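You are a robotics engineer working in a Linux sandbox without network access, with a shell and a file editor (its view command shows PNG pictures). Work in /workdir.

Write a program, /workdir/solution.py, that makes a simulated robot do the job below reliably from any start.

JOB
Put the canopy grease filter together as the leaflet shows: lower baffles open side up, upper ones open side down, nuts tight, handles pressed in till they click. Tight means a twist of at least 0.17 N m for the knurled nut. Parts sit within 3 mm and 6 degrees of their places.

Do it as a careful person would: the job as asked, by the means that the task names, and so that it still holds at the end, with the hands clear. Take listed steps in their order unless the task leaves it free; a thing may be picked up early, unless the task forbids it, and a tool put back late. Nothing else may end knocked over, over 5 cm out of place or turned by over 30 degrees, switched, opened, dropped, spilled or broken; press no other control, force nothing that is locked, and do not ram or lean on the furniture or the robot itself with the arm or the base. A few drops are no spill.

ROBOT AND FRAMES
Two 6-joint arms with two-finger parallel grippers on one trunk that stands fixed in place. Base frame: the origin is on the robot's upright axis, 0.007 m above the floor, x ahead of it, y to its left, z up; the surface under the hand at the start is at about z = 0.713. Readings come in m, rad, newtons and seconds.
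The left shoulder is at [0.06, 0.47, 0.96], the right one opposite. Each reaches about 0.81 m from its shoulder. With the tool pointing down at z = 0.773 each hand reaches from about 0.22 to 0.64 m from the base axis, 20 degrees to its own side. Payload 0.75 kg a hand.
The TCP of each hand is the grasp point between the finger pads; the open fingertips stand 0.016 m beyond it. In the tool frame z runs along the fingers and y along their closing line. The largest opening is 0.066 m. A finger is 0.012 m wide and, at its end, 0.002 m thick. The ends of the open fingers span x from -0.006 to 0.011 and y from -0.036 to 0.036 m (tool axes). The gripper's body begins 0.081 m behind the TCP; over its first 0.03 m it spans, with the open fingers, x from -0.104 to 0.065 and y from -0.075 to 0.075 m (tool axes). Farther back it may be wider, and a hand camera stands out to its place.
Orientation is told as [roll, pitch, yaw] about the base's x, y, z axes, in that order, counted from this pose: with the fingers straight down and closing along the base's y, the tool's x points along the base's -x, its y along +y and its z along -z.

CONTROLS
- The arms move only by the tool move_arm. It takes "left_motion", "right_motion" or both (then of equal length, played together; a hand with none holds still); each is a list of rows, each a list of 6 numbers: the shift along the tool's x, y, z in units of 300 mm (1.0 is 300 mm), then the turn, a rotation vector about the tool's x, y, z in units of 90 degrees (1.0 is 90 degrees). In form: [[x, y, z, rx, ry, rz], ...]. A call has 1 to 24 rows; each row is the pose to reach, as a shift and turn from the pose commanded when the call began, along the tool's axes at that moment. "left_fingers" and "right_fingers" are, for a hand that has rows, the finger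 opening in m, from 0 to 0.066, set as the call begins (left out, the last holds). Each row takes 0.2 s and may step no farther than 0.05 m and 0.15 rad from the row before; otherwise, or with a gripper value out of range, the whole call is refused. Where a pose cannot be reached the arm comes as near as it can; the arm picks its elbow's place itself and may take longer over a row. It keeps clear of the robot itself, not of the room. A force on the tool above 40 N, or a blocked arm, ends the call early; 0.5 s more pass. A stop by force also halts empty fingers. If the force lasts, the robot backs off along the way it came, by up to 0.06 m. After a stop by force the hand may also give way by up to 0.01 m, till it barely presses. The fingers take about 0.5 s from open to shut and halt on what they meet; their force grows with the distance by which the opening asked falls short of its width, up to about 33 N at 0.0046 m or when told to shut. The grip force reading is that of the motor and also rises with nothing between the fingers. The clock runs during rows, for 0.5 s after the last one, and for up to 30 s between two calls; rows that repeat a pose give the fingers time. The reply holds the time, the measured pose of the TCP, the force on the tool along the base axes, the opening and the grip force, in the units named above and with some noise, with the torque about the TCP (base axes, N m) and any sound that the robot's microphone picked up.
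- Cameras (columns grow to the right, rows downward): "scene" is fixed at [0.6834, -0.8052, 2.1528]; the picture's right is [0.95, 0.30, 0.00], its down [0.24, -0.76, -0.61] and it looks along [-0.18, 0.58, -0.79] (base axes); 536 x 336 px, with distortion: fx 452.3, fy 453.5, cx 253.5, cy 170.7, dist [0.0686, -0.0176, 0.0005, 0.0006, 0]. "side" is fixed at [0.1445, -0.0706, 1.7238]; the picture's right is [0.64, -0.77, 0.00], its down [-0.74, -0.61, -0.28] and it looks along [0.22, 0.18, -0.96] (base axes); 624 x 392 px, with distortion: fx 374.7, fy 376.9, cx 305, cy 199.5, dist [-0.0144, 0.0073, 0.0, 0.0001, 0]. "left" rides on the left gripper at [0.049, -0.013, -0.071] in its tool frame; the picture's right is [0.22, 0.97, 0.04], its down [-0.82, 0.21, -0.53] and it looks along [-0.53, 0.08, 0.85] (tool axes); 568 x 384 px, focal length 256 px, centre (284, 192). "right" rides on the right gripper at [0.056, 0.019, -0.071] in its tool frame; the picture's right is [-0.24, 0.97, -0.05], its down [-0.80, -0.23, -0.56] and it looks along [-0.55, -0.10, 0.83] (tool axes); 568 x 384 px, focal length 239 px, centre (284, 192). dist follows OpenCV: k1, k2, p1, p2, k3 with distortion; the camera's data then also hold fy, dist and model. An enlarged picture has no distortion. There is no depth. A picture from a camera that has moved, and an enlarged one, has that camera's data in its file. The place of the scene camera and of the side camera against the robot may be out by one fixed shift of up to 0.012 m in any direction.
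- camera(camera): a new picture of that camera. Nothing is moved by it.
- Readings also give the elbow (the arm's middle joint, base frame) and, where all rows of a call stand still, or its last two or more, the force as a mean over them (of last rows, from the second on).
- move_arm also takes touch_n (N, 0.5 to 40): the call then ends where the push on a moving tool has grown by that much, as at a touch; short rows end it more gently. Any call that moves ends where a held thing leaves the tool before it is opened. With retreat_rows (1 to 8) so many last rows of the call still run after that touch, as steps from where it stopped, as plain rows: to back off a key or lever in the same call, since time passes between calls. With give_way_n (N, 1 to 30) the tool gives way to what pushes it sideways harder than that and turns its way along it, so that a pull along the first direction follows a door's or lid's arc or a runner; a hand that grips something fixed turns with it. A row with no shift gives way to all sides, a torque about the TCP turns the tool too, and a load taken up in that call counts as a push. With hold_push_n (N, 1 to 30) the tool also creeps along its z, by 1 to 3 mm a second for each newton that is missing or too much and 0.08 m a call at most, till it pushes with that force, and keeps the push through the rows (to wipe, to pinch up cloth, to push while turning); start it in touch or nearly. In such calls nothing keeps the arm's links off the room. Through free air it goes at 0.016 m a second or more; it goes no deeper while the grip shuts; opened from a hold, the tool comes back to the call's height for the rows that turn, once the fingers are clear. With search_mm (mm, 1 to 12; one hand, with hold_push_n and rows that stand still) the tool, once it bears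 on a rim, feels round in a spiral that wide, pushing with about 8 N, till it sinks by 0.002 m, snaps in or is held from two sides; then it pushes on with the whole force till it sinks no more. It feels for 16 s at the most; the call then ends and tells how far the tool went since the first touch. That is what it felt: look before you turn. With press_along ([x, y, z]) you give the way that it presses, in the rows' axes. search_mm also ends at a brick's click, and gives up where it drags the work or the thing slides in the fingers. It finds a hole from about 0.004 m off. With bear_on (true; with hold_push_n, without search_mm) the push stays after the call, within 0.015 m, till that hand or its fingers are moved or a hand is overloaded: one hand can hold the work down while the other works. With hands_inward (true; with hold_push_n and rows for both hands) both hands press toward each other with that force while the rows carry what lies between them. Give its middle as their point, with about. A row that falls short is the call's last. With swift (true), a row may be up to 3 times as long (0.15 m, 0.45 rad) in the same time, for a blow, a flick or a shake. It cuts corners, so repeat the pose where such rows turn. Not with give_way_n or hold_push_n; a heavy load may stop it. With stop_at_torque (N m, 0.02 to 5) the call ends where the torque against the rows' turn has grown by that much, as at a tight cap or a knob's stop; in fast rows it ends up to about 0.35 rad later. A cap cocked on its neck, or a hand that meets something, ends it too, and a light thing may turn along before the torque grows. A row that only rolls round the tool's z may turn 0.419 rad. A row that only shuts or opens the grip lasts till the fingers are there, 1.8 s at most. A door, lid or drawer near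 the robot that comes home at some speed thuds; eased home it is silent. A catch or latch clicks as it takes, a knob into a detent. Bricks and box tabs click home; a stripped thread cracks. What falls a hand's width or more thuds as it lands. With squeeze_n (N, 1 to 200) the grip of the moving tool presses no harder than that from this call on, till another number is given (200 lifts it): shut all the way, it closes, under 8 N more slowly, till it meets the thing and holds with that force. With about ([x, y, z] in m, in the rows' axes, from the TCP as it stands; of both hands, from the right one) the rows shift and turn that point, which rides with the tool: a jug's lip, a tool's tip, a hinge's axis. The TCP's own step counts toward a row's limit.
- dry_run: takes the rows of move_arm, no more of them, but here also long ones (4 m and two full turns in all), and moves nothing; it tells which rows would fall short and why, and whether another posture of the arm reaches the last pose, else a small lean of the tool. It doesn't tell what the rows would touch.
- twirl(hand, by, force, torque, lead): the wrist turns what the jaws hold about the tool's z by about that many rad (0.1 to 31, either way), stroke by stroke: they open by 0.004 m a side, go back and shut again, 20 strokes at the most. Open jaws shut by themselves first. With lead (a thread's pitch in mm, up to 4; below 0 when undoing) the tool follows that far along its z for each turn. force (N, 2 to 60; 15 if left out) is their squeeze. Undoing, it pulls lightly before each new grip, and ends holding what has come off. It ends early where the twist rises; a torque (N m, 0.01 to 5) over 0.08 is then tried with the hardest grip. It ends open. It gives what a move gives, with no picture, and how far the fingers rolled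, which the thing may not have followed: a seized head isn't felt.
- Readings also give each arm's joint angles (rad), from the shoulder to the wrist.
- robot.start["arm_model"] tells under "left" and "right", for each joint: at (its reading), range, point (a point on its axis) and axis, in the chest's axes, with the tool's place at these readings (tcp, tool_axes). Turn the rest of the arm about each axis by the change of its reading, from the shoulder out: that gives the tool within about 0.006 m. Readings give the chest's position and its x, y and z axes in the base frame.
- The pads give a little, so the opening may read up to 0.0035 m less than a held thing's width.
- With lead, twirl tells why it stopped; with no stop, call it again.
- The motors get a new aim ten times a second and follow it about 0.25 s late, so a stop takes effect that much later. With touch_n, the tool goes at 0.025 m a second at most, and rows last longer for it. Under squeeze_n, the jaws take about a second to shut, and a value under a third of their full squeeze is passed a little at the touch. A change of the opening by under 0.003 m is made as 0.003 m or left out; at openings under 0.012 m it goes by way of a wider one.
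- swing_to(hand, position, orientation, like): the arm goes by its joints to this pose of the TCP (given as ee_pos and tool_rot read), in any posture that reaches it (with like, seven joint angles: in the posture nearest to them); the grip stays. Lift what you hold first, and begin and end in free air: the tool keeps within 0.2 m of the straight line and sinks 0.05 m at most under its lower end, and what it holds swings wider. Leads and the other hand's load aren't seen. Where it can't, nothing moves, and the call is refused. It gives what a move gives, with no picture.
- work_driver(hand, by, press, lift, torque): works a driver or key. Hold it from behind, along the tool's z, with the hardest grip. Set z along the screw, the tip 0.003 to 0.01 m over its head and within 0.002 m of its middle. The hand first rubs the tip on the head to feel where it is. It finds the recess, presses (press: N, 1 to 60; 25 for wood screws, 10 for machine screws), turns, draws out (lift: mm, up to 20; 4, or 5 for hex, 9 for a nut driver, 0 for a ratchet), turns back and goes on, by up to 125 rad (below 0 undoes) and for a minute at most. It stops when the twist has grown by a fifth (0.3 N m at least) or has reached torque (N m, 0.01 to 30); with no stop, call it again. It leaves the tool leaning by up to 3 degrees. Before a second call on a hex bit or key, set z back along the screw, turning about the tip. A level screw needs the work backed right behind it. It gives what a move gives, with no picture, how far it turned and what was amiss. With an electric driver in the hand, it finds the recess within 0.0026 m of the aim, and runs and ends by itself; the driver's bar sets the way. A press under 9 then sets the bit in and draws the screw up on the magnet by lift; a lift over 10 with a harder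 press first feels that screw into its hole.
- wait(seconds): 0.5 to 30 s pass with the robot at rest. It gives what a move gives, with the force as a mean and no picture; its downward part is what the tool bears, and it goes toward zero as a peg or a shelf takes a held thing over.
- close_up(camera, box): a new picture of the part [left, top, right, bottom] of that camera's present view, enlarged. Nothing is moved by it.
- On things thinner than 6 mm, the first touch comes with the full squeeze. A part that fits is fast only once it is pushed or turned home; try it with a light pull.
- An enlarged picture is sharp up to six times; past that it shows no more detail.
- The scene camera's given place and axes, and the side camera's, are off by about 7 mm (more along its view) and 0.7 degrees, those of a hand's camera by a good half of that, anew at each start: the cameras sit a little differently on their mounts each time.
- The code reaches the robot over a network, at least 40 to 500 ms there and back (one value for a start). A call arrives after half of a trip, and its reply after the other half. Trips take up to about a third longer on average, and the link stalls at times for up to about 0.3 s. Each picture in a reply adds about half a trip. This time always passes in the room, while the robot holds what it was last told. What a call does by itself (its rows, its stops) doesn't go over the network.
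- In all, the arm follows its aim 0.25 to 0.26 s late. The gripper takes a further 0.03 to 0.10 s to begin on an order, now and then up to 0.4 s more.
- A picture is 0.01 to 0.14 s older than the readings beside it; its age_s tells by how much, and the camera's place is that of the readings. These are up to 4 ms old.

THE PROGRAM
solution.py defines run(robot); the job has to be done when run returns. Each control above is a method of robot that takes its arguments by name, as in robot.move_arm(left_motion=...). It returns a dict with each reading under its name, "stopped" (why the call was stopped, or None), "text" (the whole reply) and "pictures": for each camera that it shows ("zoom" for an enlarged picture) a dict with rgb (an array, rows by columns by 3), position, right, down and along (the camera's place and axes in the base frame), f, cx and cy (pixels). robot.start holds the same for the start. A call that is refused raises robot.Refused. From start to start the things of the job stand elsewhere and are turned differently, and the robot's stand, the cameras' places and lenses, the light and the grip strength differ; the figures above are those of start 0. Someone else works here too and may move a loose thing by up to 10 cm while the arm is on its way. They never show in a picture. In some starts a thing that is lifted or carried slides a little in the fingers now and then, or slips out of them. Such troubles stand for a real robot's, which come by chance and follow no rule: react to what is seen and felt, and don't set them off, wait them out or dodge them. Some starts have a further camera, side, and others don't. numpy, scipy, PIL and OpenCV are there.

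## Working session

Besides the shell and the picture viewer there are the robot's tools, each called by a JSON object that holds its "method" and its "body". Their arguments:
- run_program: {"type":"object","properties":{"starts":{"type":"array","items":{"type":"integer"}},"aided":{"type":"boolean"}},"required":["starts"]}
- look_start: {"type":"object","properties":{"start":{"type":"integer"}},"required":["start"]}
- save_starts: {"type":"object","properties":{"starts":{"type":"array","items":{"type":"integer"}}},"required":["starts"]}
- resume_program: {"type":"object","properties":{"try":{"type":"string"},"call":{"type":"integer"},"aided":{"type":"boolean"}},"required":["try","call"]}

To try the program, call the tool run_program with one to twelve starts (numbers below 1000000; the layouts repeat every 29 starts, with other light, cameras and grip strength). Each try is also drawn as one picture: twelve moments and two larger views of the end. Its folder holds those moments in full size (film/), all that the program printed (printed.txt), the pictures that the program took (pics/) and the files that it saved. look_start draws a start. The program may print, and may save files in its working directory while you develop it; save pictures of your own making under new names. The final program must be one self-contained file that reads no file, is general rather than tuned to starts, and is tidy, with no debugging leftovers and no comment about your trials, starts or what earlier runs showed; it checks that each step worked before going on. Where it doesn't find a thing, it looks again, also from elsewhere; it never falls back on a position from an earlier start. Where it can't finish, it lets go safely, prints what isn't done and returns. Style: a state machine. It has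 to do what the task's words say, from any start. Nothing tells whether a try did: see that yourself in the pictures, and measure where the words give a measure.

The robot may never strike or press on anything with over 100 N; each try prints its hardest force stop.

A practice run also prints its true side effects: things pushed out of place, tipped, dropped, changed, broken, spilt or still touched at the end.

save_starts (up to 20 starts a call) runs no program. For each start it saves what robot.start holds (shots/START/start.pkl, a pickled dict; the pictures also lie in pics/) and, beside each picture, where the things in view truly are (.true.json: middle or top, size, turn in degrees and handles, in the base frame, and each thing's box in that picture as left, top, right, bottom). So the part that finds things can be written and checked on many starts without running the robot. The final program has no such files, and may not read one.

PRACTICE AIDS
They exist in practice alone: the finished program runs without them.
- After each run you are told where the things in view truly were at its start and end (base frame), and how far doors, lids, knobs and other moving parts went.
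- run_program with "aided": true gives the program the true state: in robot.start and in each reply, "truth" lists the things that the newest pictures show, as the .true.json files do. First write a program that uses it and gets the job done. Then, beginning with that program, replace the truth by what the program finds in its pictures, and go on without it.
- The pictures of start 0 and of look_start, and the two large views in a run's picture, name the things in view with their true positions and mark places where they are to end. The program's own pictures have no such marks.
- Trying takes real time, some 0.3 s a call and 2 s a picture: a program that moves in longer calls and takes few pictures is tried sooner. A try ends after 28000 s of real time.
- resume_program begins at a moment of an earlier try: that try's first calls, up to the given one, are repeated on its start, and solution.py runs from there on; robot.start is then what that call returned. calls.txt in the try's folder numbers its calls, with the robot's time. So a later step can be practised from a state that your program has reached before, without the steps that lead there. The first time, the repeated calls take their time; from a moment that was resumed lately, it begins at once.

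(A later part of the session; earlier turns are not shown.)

```bash
cd /workdir; cat src/55_table.py
```

```text
WORK_LOW, WORK_HIGH, ROUGH_LEVEL = np.array([0.15, -0.47]), np.array([0.8, 0.72]), 0.72
SHOULDER = np.array([0.06, 0.47, 0.96])
KIT = {"comb": 2, "block": 1, "handle": 2, "strip": 2, "baffle": 9, "nut": 4}
LEAST_LIKENESS = {"comb": 0.5, "block": 0.5, "handle": 0.45, "strip": 0.58, "baffle": 0.6, "nut": 0.64}
STANCES = {"baffle": [np.eye(4), UPSIDE_DOWN],
           "handle": [pose([0, 0, 10 * MM]), pose([0, 0, 5.7 * MM], rot_x(np.pi / 2)),
                      pose([0, 0, 11.5 * MM], rot_x(np.pi / 2))]}


def fallen_stances(kind):
    """The ways in which a part may lie on other things."""
    length = 2 * SHAPES[kind].high[0] / MM
    rolls = (0, 30, -30, 60, -60, 90, -90, 150, -150, 180)[:6 if kind in ("strip", "block") else None]
    return [resting(kind, rot_y(np.arctan2(rise, length)) @ rot_x(roll * DEG), low * MM) for roll in rolls
            for low in range(0, 50, 7) for rise in (0, 7, 14, 22, 30, 40, 52, 66) if low + rise / 2 < 50]


class Table:
    """What lies where: the frame, the loose parts, and the fitted parts with their seats in the frame."""

    def __init__(self, frame):
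        self.frame, self.level, self.parts, self.fitted = frame, frame.pose[2, 3], [], {}
        self.wall = pose([0, 0.59, 0])
        self.leaflet = pose([0.58, 0.2, 0], rot_z(-np.pi / 2))
        self.area = None

    @property
    def assembly(self):
        return [self.frame, *self.fitted]

    @property
    def bodies(self):
        return self.assembly + self.parts

    def of_kind(self, kind):
        return [part for part in self.parts if part.kind == kind]

    def missing(self, kind):
        return KIT[kind] - sum(body.kind == kind for body in self.bodies)

    def set_frame(self, place):
        self.frame.pose = pose([*place[:2, 3], self.level], rot_z(heading(place)))
        for part, seat in self.fitted.items():
            part.pose = self.frame.pose @ seat

    def beside_frame(self, points):
        """How far points lie beside the frame, seen from above; below zero over it."""
        return (np.abs(apply(inv(self.frame.pose), points)) - self.frame.shape.high)[..., :2].max(-1)

    def way_round(self, start, end):
        """The corners by which to go round the frame instead of over it."""
        corners = apply(self.frame.pose, np.array([(-1, -1, 0), (1, -1, 0), (1, 1, 0), (-1, 1, 0)]) * (self.frame.shape.high + 0.025))
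        ways = [list(way) for count in range(4) for way in itertools.permutations(corners, count)]

        def cost(way):
            points = np.linspace([start, *way], [*way, end], 30)
            risk = 1 + 8 * (self.beside_frame(points) < 0.012).mean(0)
            return (risk * norm((points[-1] - points[0])[:, :2])).sum()

        return min(ways, key=cost)

    def overlaps(self, body, others, least=6 * MM):
        return any(min(other.distance(body.core).min(), 1 if other is self.frame else body.distance(other.core).min())
                   < (MM if "handle" in (body.kind, other.kind) else least) for other in others)

    def lies_flat(self, part):
        return abs(part.bottom - self.level) < 3 * MM and np.abs(part.pose[2, :3]).max() > 0.9995

    def near(self, body):
        """The bodies that may hide some of this one."""
        return [other for other in self.bodies if other is not body and other.distance(body.core).min() < 45 * MM]

    def try_out(self, views, body, doubt, tries=0):
        """Fits a body that may lie about there; tells how like it the best views look."""
        best, others = best_views(views, body), self.near(body)
        if len(best) < min(len(views), 2):
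            return 0
        shown, unknown = [tinted(view, body.kind) for view in best], Unknown(body, doubt, body.middle)
        if tries:
            unknown.move(hunt(shown, [body], unknown, others, tries)[0])
        fit(shown, [body], [unknown], others, (3, 2, 1.2) if doubt[0, 0] > MM ** 2 else (2, 1.2), 6.0)
        return likeness(best, body, others)

    def lying(self, kind, evidence, views):
        """Parts of a kind that may lie as they were laid out, and how like them the views look."""
        bodies = [Body(kind, place) for stance in STANCES.get(kind, [np.eye(4)])
                  for _, place in evidence.matches(Body(kind, raised(stance, self.level)), 3 * self.missing(kind) + 8)]
        play = (3, [10, 5, 5]) if kind == "handle" else ([3, 3, 0.6], [0.2, 0.2, 2])
        return [(self.try_out(views, body, spread(*play, body.pose[:3, :3])), body, 6 * MM) for body in bodies
                if not self.overlaps(body, self.bodies) and (self.area is None or self.room(body.core).min() > -10 * MM)]

    def fallen(self, kind, evidence, views):
        """The same for parts that may lie anyhow."""
        matches = [match for stance in fallen_stances(kind) for match in evidence.matches(Body(kind, raised(stance, self.level)), 2)]
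        bodies = []
        for merit, place in sorted(matches, key=lambda match: -match[0]):
            body = Body(kind, place)
            body.merit = merit  #dev
            if (merit > 0.2 and len(bodies) < 24 and self.room(body.middle) > 0
                    and sum(norm(body.middle - other.middle) < 10 * MM for other in bodies) < 8):
                bodies.append(body)
        found = [(self.try_out(views, body, spread(3, [10, 5, 5], body.pose[:3, :3])) - 0.03, body, MM) for body in bodies]
        return [item for item in found if not self.overlaps(item[1], self.assembly, MM)]

    def yellow_spots(self, views, low, high):
        """The places, on the table or on things, where a nut may lie by its colour."""
        points = np.concatenate([grid(low, high, self.level + height * MM, 3 * MM) for height in range(9, 60, 8)])
        support = np.minimum(points[:, 2] - self.level, self.distance(points - 8 * MM * UP, room=False))
        points = points[(self.room(points) > 7 * MM) & (support < 10 * MM)]
        merits = yellowness(views, points, [body for body in self.bodies if body.kind == "nut"])
        for _ in range(2 * self.missing("nut") + 3):
            if merits.max(initial=0) > 0.02:
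                spot = points[merits.argmax()]
                DEV['merit'] = merits.max()  #dev
                near = norm((points - spot) * [1, 1, 0.6]) < 17 * MM
                yield np.average(points, 0, merits ** 2 * near * (points[:, 2] == spot[2]))
                merits[near] = 0

    def nuts(self, views, low, high):
        """Nuts in all the ways in which they may lie at yellow spots, and how like them the views look."""
        found = []
        for spot in self.yellow_spots(views, low, high):
            lying = spot[2] < self.level + 20 * MM
            leaning = self.distance(spot[None], room=False)[0] < 14 * MM
            for tilt in range(0, 181, 30):
                for rotation in rot_z(np.arange(0, 360, 30 if tilt % 180 else 360) * DEG) @ rot_x(tilt * DEG):
                    body = Body("nut", pose([*spot[:2], self.level]) @ resting("nut", rotation))
                    aloft = Body("nut", shifted(body.pose, spot - body.middle))
                    body.merit = aloft.merit = DEV['merit']  #dev
                    if lying and tilt % 90 == 0:
                        found.append((self.try_out(views, body, spread([3, 3, 1], [0.3, 0.3, 12]), 300), body, MM))
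                    if leaning:
                        found.append((self.try_out(views, aloft, spread(3, 10)) - 0.1, aloft, MM))
        return found

    def find(self, views, low, high, anyhow=False, guesses=(), caution=0.0):
        """Adds the parts still missing that the views show between these corners, or as guessed."""
        @functools.cache
        def evidence(tint):
            shown = [tinted(view, tint) for view in views]
            return Evidence([unexplained(view, self.bodies) for view in shown] if anyhow and not tint else shown, low, high, self.level)

        for kind in filter(self.missing, KIT):
            found = [(self.try_out(views, body, spread([0.3, 0.3, 1], [0.5, 0.7, 0.15], body.pose[:3, :3])), body, MM) for body in map(copy.copy, guesses) if body.kind == kind]
            if found: print('guesses', np.array([f[0] for f in found]))  #dev
            edges = evidence(kind if kind == "handle" else None)
            found += self.lying(kind, edges, views)
            if anyhow:
                found += self.nuts(views, low, high) if kind == "nut" else self.fallen(kind, edges, views)
            if kind == "nut":
                found = [(share + nut_bonus(views, nut), nut, least) for share, nut, least in found if share > 0.5]
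            DEV['found'] = found  #dev
            out, missing = [], self.missing(kind)  #dev
            for share, body, least in sorted(found, key=lambda item: -item[0]):
                if not self.overlaps(body, self.parts, least): out.append('%.2f' % share + ('/%.2f' % body.merit if hasattr(body, 'merit') else ''))  #dev
                if share > LEAST_LIKENESS[kind] + caution and self.missing(kind) and not self.overlaps(body, self.parts, least):
                    self.parts.append(body)
                    if anyhow: print('found', kind, (body.middle - self.level * UP) / MM, round(heading(body.pose) / DEG), body.pose[2, :3])  #dev
            print(kind, *out[:missing], '|', *out[missing:missing + 1])  #dev

    def confirm(self, part, views):
        """Refines where a part lies; tells whether it is there at all."""
        before, others = part.pose, self.near(part)
        doubt = spread([2.5, 2.5, 0.6], [0.3, 0.3, 1.5]) if self.lies_flat(part) else spread([2, 2, 1], [1, 0.5, 2], part.pose[:3, :3])
        locate([tinted(view, part.kind) for view in views], [part], Unknown(part, doubt, part.middle), others, 500)
        share = likeness(views, part, others)
        if part.kind == "handle":
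            fit(views, [part], [Unknown(part, doubt / 4, part.middle)], others, (2, 1, 0.7))
        if len(views) == 1 or share < .6: print('confirm', part.kind, round(share, 2), step_between(before, part.pose) / SC)  #dev
        if share < 0.45:
            part.pose = before
        return share >= 0.45

    def follow_frame(self, views):
        """Finds the frame anew, if the views show it."""
        best = best_views(views, self.frame, 4)
        if not best or coverage(best, self.frame.skin).mean() < 0.7:
            return
        results, places = [], [self.frame.pose]
        for place in places:
            self.set_frame(place)
            share, _ = locate(best, self.assembly, Unknown(self.assembly, spread([6, 6, 0.5], [0.1, 0.1, 3])), self.parts)
            results.append((share, self.frame.pose))
            if share < 0.45 and len(places) == 1:
                matches = Evidence(views, WORK_LOW, WORK_HIGH, self.level).matches(Body("frame", pose(self.level * UP)), 4)
                places += [place for _, place in matches]
        share, place = max(results, key=lambda result: result[0])
        print('follow', round(share, 2), step_between(places[0], place) / SC)  #dev
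        self.set_frame(place if share > 0.4 else places[0])

    def update(self, views, low, high, guesses, caution=0.0):
        """Drops the parts that the views no longer show at their places, and seeks all that are missing."""
        self.follow_frame(views)
        for part in list(self.parts):
            if coverage(views, part.core).min() > 0.6 and not self.confirm(part, best_views(views, part)):
                self.parts.remove(part)
        self.find(views, low, high, True, guesses, caution)

    def check_face(self, views, baffle):
        """Corrects which way up a baffle lies, by all views of it so far; tells how sure that is."""
        if abs(baffle.pose[2, 2]) < 0.9:
            return 9
        for view in best_views(views, baffle, 10):
            baffle.reliefs[view.pose.tobytes()] = relief(view, baffle, self.near(baffle))
        votes = sum(np.clip((value - 0.1) / 0.06, -1.5, 1) for value in baffle.reliefs.values() if value is not None)
        if votes and (votes > 0) != baffle.upright:
            print('flip', baffle.middle, np.array([v for v in baffle.reliefs.values() if v]))  #dev
            baffle.pose = baffle.pose @ UPSIDE_DOWN
            doubt = spread([6, 1, 0.5], [0.2, 0.2, 0.5], baffle.pose[:3, :3])
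            locate(best_views(views, baffle), [baffle], Unknown(baffle, doubt), self.near(baffle))
        return abs(votes)

    def shows_collar(self, view, nut):
        """Whether a close view shows a collar on top of this nut."""
        turned = Body("nut", flipped(nut) if nut.upright else nut.pose)
        locate([view], [turned], Unknown(turned, spread([1.5, 1.5, 1], 0.3), turned.middle), tries=500)
        outline = Outline(view, turned, gap=2.0)
        support = outline.support()[np.abs(norm(outline.local[:, :2]) - COLLAR * MM) < MM]
        return support.sum() > 0.5 * len(support)

    def find_bounds(self, views):
        """Finds the foot of the wall on the left and that of the leaflet behind the parts."""
        corners = np.concatenate([body.corners for body in self.bodies])
        line = Body("line", pose(self.level * UP), Shape([box((-205, 205), (0, 0.3), (0, 0.3))], spacing=4 * MM))

        def foot(low, high, way, play):
            for _, place in Evidence(views, low, high, self.level).matches(line, 40):
                turned = wrap(heading(place) - way, np.pi)
                place = pose(place[:3, 3], rot_z(way + turned))
                x, y, _ = apply(inv(place), corners).T
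                if abs(turned) < play and -0.12 < y[np.abs(x) < 0.17].max(initial=-1) < 6 * MM:
                    yield place

        x, y, _ = self.frame.pose[:3, 3]
        self.wall = next(foot((0.15, corners[:, 1].max() - 0.05), (0.9, 0.9), 0, 0.35), pose([0, corners[:, 1].max(), 0]))
        across = heading(self.wall) - np.pi / 2
        self.leaflet = next((place for place in foot((x + 0.12, -0.15), (0.9, 0.6), across, 0.07) if abs(place[1, 3] - y) < 0.13),
                            pose([corners[np.abs(corners[:, 1] - y) < 0.17, 0].max(), y, 0], rot_z(across)))
        corners = np.r_[corners, apply(self.leaflet, [(-0.35, -0.005, 0), (0.35, -0.005, 0)])]
        self.area = cv2.convexHull(np.float32(corners[:, :2]))[:, 0]
        print("bounds", [(v[:2, 3], round(heading(v) / DEG)) for v in (self.wall, self.leaflet)])  #dev

    def inside(self, point):
        """How far a point lies within the part of the table on which the kit was laid out."""
        return cv2.pointPolygonTest(self.area, tuple(point[:2].tolist()), True)

    def room(self, points):
        """How far points stay from the wall, the leaning leaflet, and the robot's own base plate and shoulders."""
        wall = -apply(inv(self.wall), points)[..., 1]
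        local = apply(inv(self.leaflet), points)
        leaflet = np.maximum(np.abs(local[..., 0]) - 0.22, 0.6 * (points[..., 2] - self.level) - 0.8 * local[..., 1])
        plate = np.maximum(points[..., 0] - 0.175, points[..., 2] - 0.86)
        shoulder = np.hypot(points[..., 0] - SHOULDER[0], np.abs(points[..., 1]) - SHOULDER[1]) - 0.075
        return np.minimum(np.minimum(wall, leaflet), np.minimum(plate, shoulder))

    def distance(self, points, ignore=(), room=True):
        """How far points stay from the room and all things in it, up to 25 mm."""
        result = np.minimum(self.room(points) + (not room), 25 * MM)
        x, y, z = np.moveaxis(points, -1, 0)
        for body in self.bodies:
            if body not in ignore:
                low, high = body.corners.min(0) - 25 * MM, body.corners.max(0) + 25 * MM
                near = (z < high[2]) & (y > low[1]) & (y < high[1]) & (x > low[0]) & (x < high[0])
                if near.any():
                    result[near] = np.minimum(result[near], body.distance(points[near]))
        return result

    def clearance(self, places, opening, ignore=()):
        """How much room a hand has at each of these poses; it needs more, the farther from its fingertips."""
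        points = carried(places, HULL + opening * HULL_OPENING)
        above_table = np.where(HULL_OPENING[:, 1] == 0, points[..., 2] - self.level, 1)
        return (np.minimum(self.distance(points, ignore), above_table) - 0.04 * (TIP[2] - HULL[:, 2])).min(-1)

    def free_spots(self, part, up, count=40000):
        """Poses at which the part, with this direction of it upright, would lie clear of all else; and by how much."""
        cell, low = 2 * MM, self.area.min(0) - 0.2
        free = np.zeros(((np.ptp(self.area, axis=0) + 0.4) / cell).astype(int)[::-1], np.uint8)
        cv2.fillConvexPoly(free, np.int32((self.area - low) / cell), 1)
        for body in self.bodies:
            if body is not part and body not in part.riders:
                cv2.fillConvexPoly(free, cv2.convexHull(np.int32((body.corners[:, :2] - low) / cell)), 0)
        lying = Body(part.kind, resting(part.kind, righting(up)))
        spots = np.c_[RANDOM.uniform(self.area.min(0), self.area.max(0), (count, 2)), np.full(count, self.level)]
        places = pose(spots, rot_z(RANDOM.uniform(-np.pi, np.pi, count)))
        distances = cv2.distanceTransform(free, cv2.DIST_L2, 3) * cell
        for points in (lying.corners, np.r_[lying.skin, lying.core]):
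            column, row = np.moveaxis((carried(places, points)[..., :2] - low) / cell, -1, 0).astype(int)
            room = distances[row, column].min(1)
            places, room = places[room > 5 * MM], room[room > 5 * MM]
        return places @ lying.pose, room
```

```bash
cd /workdir; cat src/60_arm.py
```

```text
# ---------------------------------------------------------------------------
# The arms. Poses are those of the true tool: the joint readings corrected by
# offsets that are found from pictures at the start.
# ---------------------------------------------------------------------------

UPPER_ARM, ELBOW_SET, FOREARM, HAND = np.hypot(0.3, 0.06), np.arctan2(0.06, 0.3), 0.3, 0.1997
FLANGE = np.array([[0, 0, 1.0], [0, 1, 0], [-1, 0, 0]])
DOWN = np.diag([-1.0, 1.0, -1.0])
TIP = np.array([3.5, 0, 16]) * MM
JOINT_LOW = np.array([-2.0, -1.2, 0.36, -2.0, 0.15, -2.98])
JOINT_HIGH = np.array([2.0, 1.23, 2.9, 2.0, 2.15, 2.98])
WIDE_OPEN = 66 * MM
BEARING = 9


class Trouble(Exception):
    """A step did not work; the state machine decides how to go on."""


class Rethink(Trouble):
    """A closer look has shown that the plan doesn't fit; nothing has been touched."""


def hand_points():
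    """Points on the surface of the shut hand, and for each the way it goes as the fingers open."""
    points = []
    for z in (16, 13, 9, 4, -2, -9, -17, -26, -37, -50, -65):
        x0, x1, inner, outer = (np.interp(-z, -np.array(FINGER)[:, 0], column) for column in np.array(FINGER).T[1:])
        section = [(x, outer) for x in np.linspace(x0, x1, 3 if z > 5 else 5)] + [(x0, inner), (x1, inner)] * (z < 10)
        points += [(x, side * y, z, side) for x, y in section for side in SIDES]
    points += [(x, y, -81, 0) for x in (-45, -20, 5, 30) for y in (-75, -50, 50, 75)]
    points += [(x, y, z, 0) for y in (-25, 0, 25) for x, z in ((-60, -81), (-82, -83), (-104, -85), (-125, -135))]
    points += [(x, y, z, 0) for y in (-35, 0, 35) for x, z in ((40, -72), (68, -60), (75, -90))]
    points += [(x, side * y, z, 0) for side in SIDES for x in (-45, 32) for y, z in ((75, -111), (60, -145), (50, -180), (50, -215))]
    points = np.array(points)
    return points[:, :3] * MM, np.outer(points[:, 3], [0, 0.5, 0])


HULL, HULL_OPENING = hand_points()


class Arm:
    def __init__(self, robot, name):
        self.robot, self.name = robot, name
        self.shoulder = SHOULDER * [1, 1 if name == "left" else -1, 1]
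        self.offsets = np.zeros(6)
        self.load = self.grasp = None
        self.read(robot.start)
        self.rebase()
        self.lens = View(robot.start["pictures"][name])
        self.lens.pose = self.told_mount = self.mount = inv(self.pose) @ self.lens.pose
        self.masks = {}

    def forward(self, joints):
        waist, shoulder, elbow, a, b, c = np.transpose(joints)
        rotation = rot_z(waist) @ rot_y(shoulder + elbow - np.pi / 2)
        wrist = (self.shoulder + UPPER_ARM * (rot_z(waist) @ rot_y(shoulder + ELBOW_SET))[..., 2]
                 + FOREARM * rotation[..., 0])
        rotation = rotation @ rot_x(a) @ rot_y(b) @ rot_x(c) @ FLANGE
        return pose(wrist + HAND * rotation[..., 2], rotation)

    def inverse(self, places):
        """Joint angles for one pose or many; beyond reach the arm is stretched toward it."""
        wrist = places[..., :3, 3] - HAND * places[..., :3, 2] - self.shoulder
        waist = np.arctan2(wrist[..., 1], wrist[..., 0])
        span = np.clip(norm(wrist), 0.05, UPPER_ARM + FOREARM - 1e-9)
        shoulder = (np.arctan2(norm(wrist[..., :2]), wrist[..., 2]) - ELBOW_SET
                    - np.arccos((UPPER_ARM ** 2 + span ** 2 - FOREARM ** 2) / (2 * UPPER_ARM * span)))
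        elbow = ELBOW_SET + np.arccos((span ** 2 - UPPER_ARM ** 2 - FOREARM ** 2) / (2 * UPPER_ARM * FOREARM))
        m = (rot_z(waist) @ rot_y(shoulder + elbow - np.pi / 2)).swapaxes(-1, -2) @ places[..., :3, :3] @ FLANGE.T
        return np.stack([waist, shoulder, elbow, np.arctan2(m[..., 1, 0], -m[..., 2, 0]),
                         np.arccos(np.clip(m[..., 0, 0], -1, 1)), np.arctan2(m[..., 0, 1], m[..., 0, 2])], -1)

    def leeway(self, places):
        """How far (rad) the joint nearest to its limit stays from it; below zero out of reach."""
        joints = self.inverse(places)
        return np.minimum(joints - JOINT_LOW, JOINT_HIGH - joints).min(-1)

    def jacobian(self, joints):
        here = self.forward(joints)
        return np.array([step_between(here, self.forward(joints + 1e-4 * axis)) for axis in np.eye(6)]).T / 1e-4

    def read(self, reply):
        rotation = Rotation.from_euler("xyz", reply[self.name + "_tool_rot"]).as_matrix() @ DOWN
        self.note(pose(reply[self.name + "_ee_pos"], rotation))
        self.opening = reply[self.name + "_grip_width"]
        self.push, self.twist = reply[self.name + "_ft_force"][2], reply[self.name + "_wrist_torque"][2]
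        if self.load and any(word in str(reply.get("heard")) for word in ("snap", "click")):
            self.load.clicked = True
        self.reply = reply  #dev

    def note(self, told):
        self.readings = self.inverse(told)
        if self.load:
            self.load.move_to(self.pose @ inv(self.grasp))

    @property
    def joints(self):
        return self.readings + self.offsets

    @property
    def pose(self):
        return self.forward(self.joints)

    @property
    def tip(self):
        return apply(self.pose, TIP)

    def line(self, start, end, pace):
        """Joint angles row by row: the tool goes straight, turns as its joints allow, and keeps a load level.
        Where the wrist would have to flip for that, the joints simply turn evenly."""
        first, last = self.forward(start), self.forward(end)
        points = apply(inv(self.grasp), self.load.shape.corners) if self.load else [TIP]
        count = int(max(norm(apply(last, points) - apply(first, points)).max() / pace, np.abs(end - start).max() / 0.25)) + 1
        for _ in range(3):
            share = np.linspace(0, 1, count + 1)[:, None]
            even = start + share * (end - start)
            rotations = self.forward(even)[:, :3, :3]
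            if self.load:
                up = unit(first[2, :3] + share * (last[2, :3] - first[2, :3]))
                rotations = righting((rotations @ up[..., None])[..., 0]) @ rotations
            path = self.inverse(pose(first[:3, 3] + share * (last[:3, 3] - first[:3, 3]), rotations))
            path = np.clip(even + wrap(path - even), np.minimum(JOINT_LOW, start), np.maximum(JOINT_HIGH, start))
            if np.abs(np.diff(path, axis=0)).max() > 1.5:
                return list(even[1:])
            steepest = norm(turn_vector(rotations[1:] @ rotations[:-1].swapaxes(1, 2))).max() / 0.13
            if steepest < 1:
                break
            count = int(count * min(steepest, 4)) + 1
        return list(path[1:])

    def path(self, targets, pace=0.04):
        path = [self.sought + self.offsets]
        for target in targets:
            path += self.line(path[-1], np.clip(self.inverse(target), JOINT_LOW, JOINT_HIGH), pace)
        return path

    def slack(self, joints):
        """How far each joint sags, and how far to either side of that friction holds it."""
        reach = norm((self.forward(joints)[:3, 3] - self.shoulder)[:2])
        return np.array([[0, 64 * reach - 16, 0, 0, 0, 0], [2.5, 3 + 33 * reach, 5, 2.5, 2.5, 3]]) / 1000

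    def aim(self, joints):
        """The pose to command so that the joints come to rest at these angles."""
        sag, play = self.slack(joints)
        return self.forward(joints - self.offsets - sag + self.trend * play)

    def rebase(self):
        """Takes note that the commanded pose is the measured one, as it is after a stop."""
        sag, play = self.slack(self.joints)
        self.sought, self.trend = self.readings, np.clip(sag / play, -1, 1)

    def send(self, steps, **options):
        """Makes one call; tells why it was stopped, if it was."""
        rows = (np.array(steps) / np.repeat([0.3, np.pi / 2], 3)).tolist()
        reply = self.robot.move_arm(**{self.name + "_motion": rows}, **options)
        self.read(reply)
        short = re.findall(r"short by ([\d.]+) m and ([\d.]+) rad", reply["text"])
        stopped = reply["stopped"] or any(float(way) > 0.015 or float(angle) > 0.1 for way, angle in short) and "fell short"
        if stopped:
            self.rebase()
            if "left the tool" in stopped and self.load:
                kind, self.load = self.load.kind, None
                raise Trouble(f"the {kind} has slipped out of the fingers")
        return stopped

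    def move(self, *targets, pace=0.04, rest=0, fingers=None, **options):
        """Goes through the poses in straight lines, by so many metres a row."""
        path = self.path(targets, pace)
        path += path[-1:] * rest
        aims = [self.aim(path[0])]
        for before, joints in zip(path, path[1:]):
            self.trend = np.clip(self.trend + (joints - before) / 0.0015, -1, 1)
            step = step_between(aims[-1], self.aim(joints))
            count = int(max(norm(step[:3]) / 0.049, norm(step[3:]) / 0.148)) + 1
            aims += [stepped(aims[-1], step * (k + 1) / count) for k in range(count)]
        if fingers is not None:
            options[self.name + "_fingers"] = float(np.clip(fingers, 0, WIDE_OPEN))
        for k in range(0, len(aims) - 1, 24):
            stopped = self.send([step_between(np.eye(4), inv(aims[k]) @ aim) for aim in aims[k + 1:k + 25]], **options)
            if stopped:
                raise Trouble(f"the {self.name} arm {stopped}")
        self.sought = path[-1] - self.offsets

    def roll(self, angle, pace=0.4, **options):
        """Turns the tool about its own axis, by so many rad a row; tells whether that was stopped."""
        calls = int(abs(angle) / pace / 24) + 1
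        step = angle / calls * np.eye(6)[5]
        for _ in range(calls):
            self.sought = self.sought + step
            if self.send(np.linspace(0, step, int(abs(step[5]) / pace) + 2)[1:], **options):
                return True
        return False

    def rise(self, height, way=UP, **options):
        target = shifted(self.pose, height * way)
        self.move(target, pace=0.01, rest=1, **options)
        self.settle(target, (8, 5), tries=3)

    def miss(self, target, points):
        """By how much the worst of some points of the tool is off: sideways, and in height."""
        error = apply(self.pose, points) - apply(target, points)
        return np.array([norm(error[:, :2]).max(), abs(error[:, 2].mean())])

    def catch_up(self, gain):
        """Lets the next move make up for this share of what the joints are off by."""
        self.sought = self.sought + gain * (self.readings - self.sought)

    def settle(self, target, within, points=(TIP,), tries=6):
        """Corrects till the points are within so many mm of their places, sideways and in height."""
        for attempt in range(tries):
            DEV['settle'] = (attempt, self.miss(target, points) / MM)  #dev
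            if (self.miss(target, points) < np.multiply(within, MM) * (1 + 0.1 * attempt)).all() or self.push > BEARING:
                return
            self.catch_up(max(0.85 / (1 + 0.6 * attempt), 0.35))
            self.move(target, rest=1)

    def dipped(self, places, depth):
        """The poses so much lower by a turn of the shoulder alone, which bears down without skidding."""
        joints = self.inverse(places)
        joints[..., 1] += depth / norm((places[..., :3, 3] - self.shoulder)[..., :2])
        return self.forward(joints)

    def touch_down(self, place, depth):
        """Comes down exactly onto this pose, and bears on it as if to go so much deeper."""
        shoulder = np.arange(6) == 1
        for gain, shoulder_gain in ((0.8, 0), (0.5, 0), (0.35, 1)):
            self.move(self.dipped(place, -5.5 * MM), pace=0.006, rest=1)
            DEV['settle'] = (self.readings - self.sought) * 1000  #dev
            self.catch_up(np.where(shoulder, shoulder_gain, gain))
        self.move(self.dipped(place, depth), pace=0.003, rest=1)

    def unmasked(self, view, opening):
        """The pixels of one of this hand's views that the fingers leave free."""
        key = (round(opening / MM), view.focal, *view.centre, self.mount.round(3).tobytes())
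        if key not in self.masks:
            grid = np.stack(np.meshgrid(*[np.arange(1.5, n, 4) for n in view.size]), -1)
            rays = np.c_[((grid - view.centre) / view.focal).reshape(-1, 2), np.ones(grid.size // 2)]
            hidden = finger_shape(opening, FINGER).hides(apply(self.mount, 0.3 * rays), self.mount[:3, 3])
            hidden = cv2.resize(np.float32(hidden.reshape(grid.shape[:2])), tuple(view.size))
            self.masks = dict([*self.masks.items()][-10:])
            self.masks[key] = cv2.erode(np.uint8(hidden < 0.2), np.ones((5, 5), np.uint8))
        return self.masks[key]

    def look(self, point=None, zoom=1.0):
        """A new picture from this hand's camera, enlarged round a point."""
        middle = self.lens.size / 2 if point is None else self.lens.project(
            apply(self.told_mount @ inv(self.pose @ self.mount), point))
        view = close_up(self.robot, self.name, self.lens.size, middle, zoom)
        self.note(view.pose @ inv(self.told_mount))
        view.pose, view.free = self.pose @ self.mount, self.unmasked(view, self.opening)
        view.arm, view.readings = self, self.readings
        return view

    def find_mount(self):
        """Finds where the camera sits from its picture of the open fingers; tells whether that worked."""
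        views = [self.look(), self.look(self.tip, 2.0)]
        fingers = [Body("fingers", np.eye(4), finger_shape(self.opening, FINGER[:2]))]
        for view in views:
            view.pose, view.free = self.told_mount, np.ones_like(view.free)
        share, _ = locate(views, fingers, Unknown(views, spread(6, 0.35)), tries=6000, keep=3)
        if share < 0.66:
            print(self.name, "mount", share)  #dev
            return False
        self.mount = views[0].pose
        self.lens.free = self.unmasked(self.lens, WIDE_OPEN)
        return True


def close_up(robot, camera, size, middle, zoom):
    half = size / zoom / 2
    middle = np.clip(middle, half, size - half)
    corners = [int(round(x)) for x in (*(middle - half), *(middle + half))]
    return View(robot.close_up(camera=camera, box=corners)["pictures"]["zoom"])


class Calibration:
    """Kalman filter over the frame's pose, both arms' joint offsets and their cameras' mounts."""

    def __init__(self, arms, frame):
        self.arms, self.frame = arms, frame
        joints = np.diag((np.array([0.7, 0.7, 0.7, 2.5, 1.5, 3.0]) * DEG) ** 2)
        self.covariance = block_diag(spread([15, 15, 10], [0.02, 0.02, 2]), *[joints, spread(0.3, 0.3)] * 2)

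    def take_in(self, view):
        """Learns from one hand camera's view of the frame, if that shows it well."""
        arm = view.arm
        tool = arm.forward(view.readings + arm.offsets)
        view.pose = tool @ arm.mount
        first = 6 + 12 * self.arms.index(arm)
        slopes = np.zeros((6, 30))
        slopes[:, :6] = -lever(tool[:3, 3] - self.frame.pose[:3, 3])
        slopes[:, first:first + 6] = arm.jacobian(view.readings + arm.offsets)
        slopes[:, first + 6:first + 12] = np.kron(np.eye(2), tool[:3, :3]) @ lever(-TIP)
        unknown = Unknown(view, slopes @ self.covariance @ slopes.T + spread(0.6, 0.2), tool[:3, 3])
        share, count = locate([view], [self.frame], unknown)
        if share < .65: print(arm.name, "cal", round(share, 2), count, unknown.total / SC)  #dev
        if share < 0.55 or count < 200:
            return False
        gain = self.covariance @ slopes.T @ np.linalg.inv(unknown.prior)
        self.covariance = self.covariance - gain @ (unknown.prior - unknown.covariance) @ gain.T
        steps = (gain @ unknown.total).reshape(5, 6)
        self.frame.pose = stepped(self.frame.pose, steps[0])
        for arm, offsets, mount in zip(self.arms, steps[1::2], steps[2::2]):
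            arm.offsets = arm.offsets + offsets
            arm.mount = stepped(pose(TIP), mount) @ pose(-TIP) @ arm.mount
        return True
```

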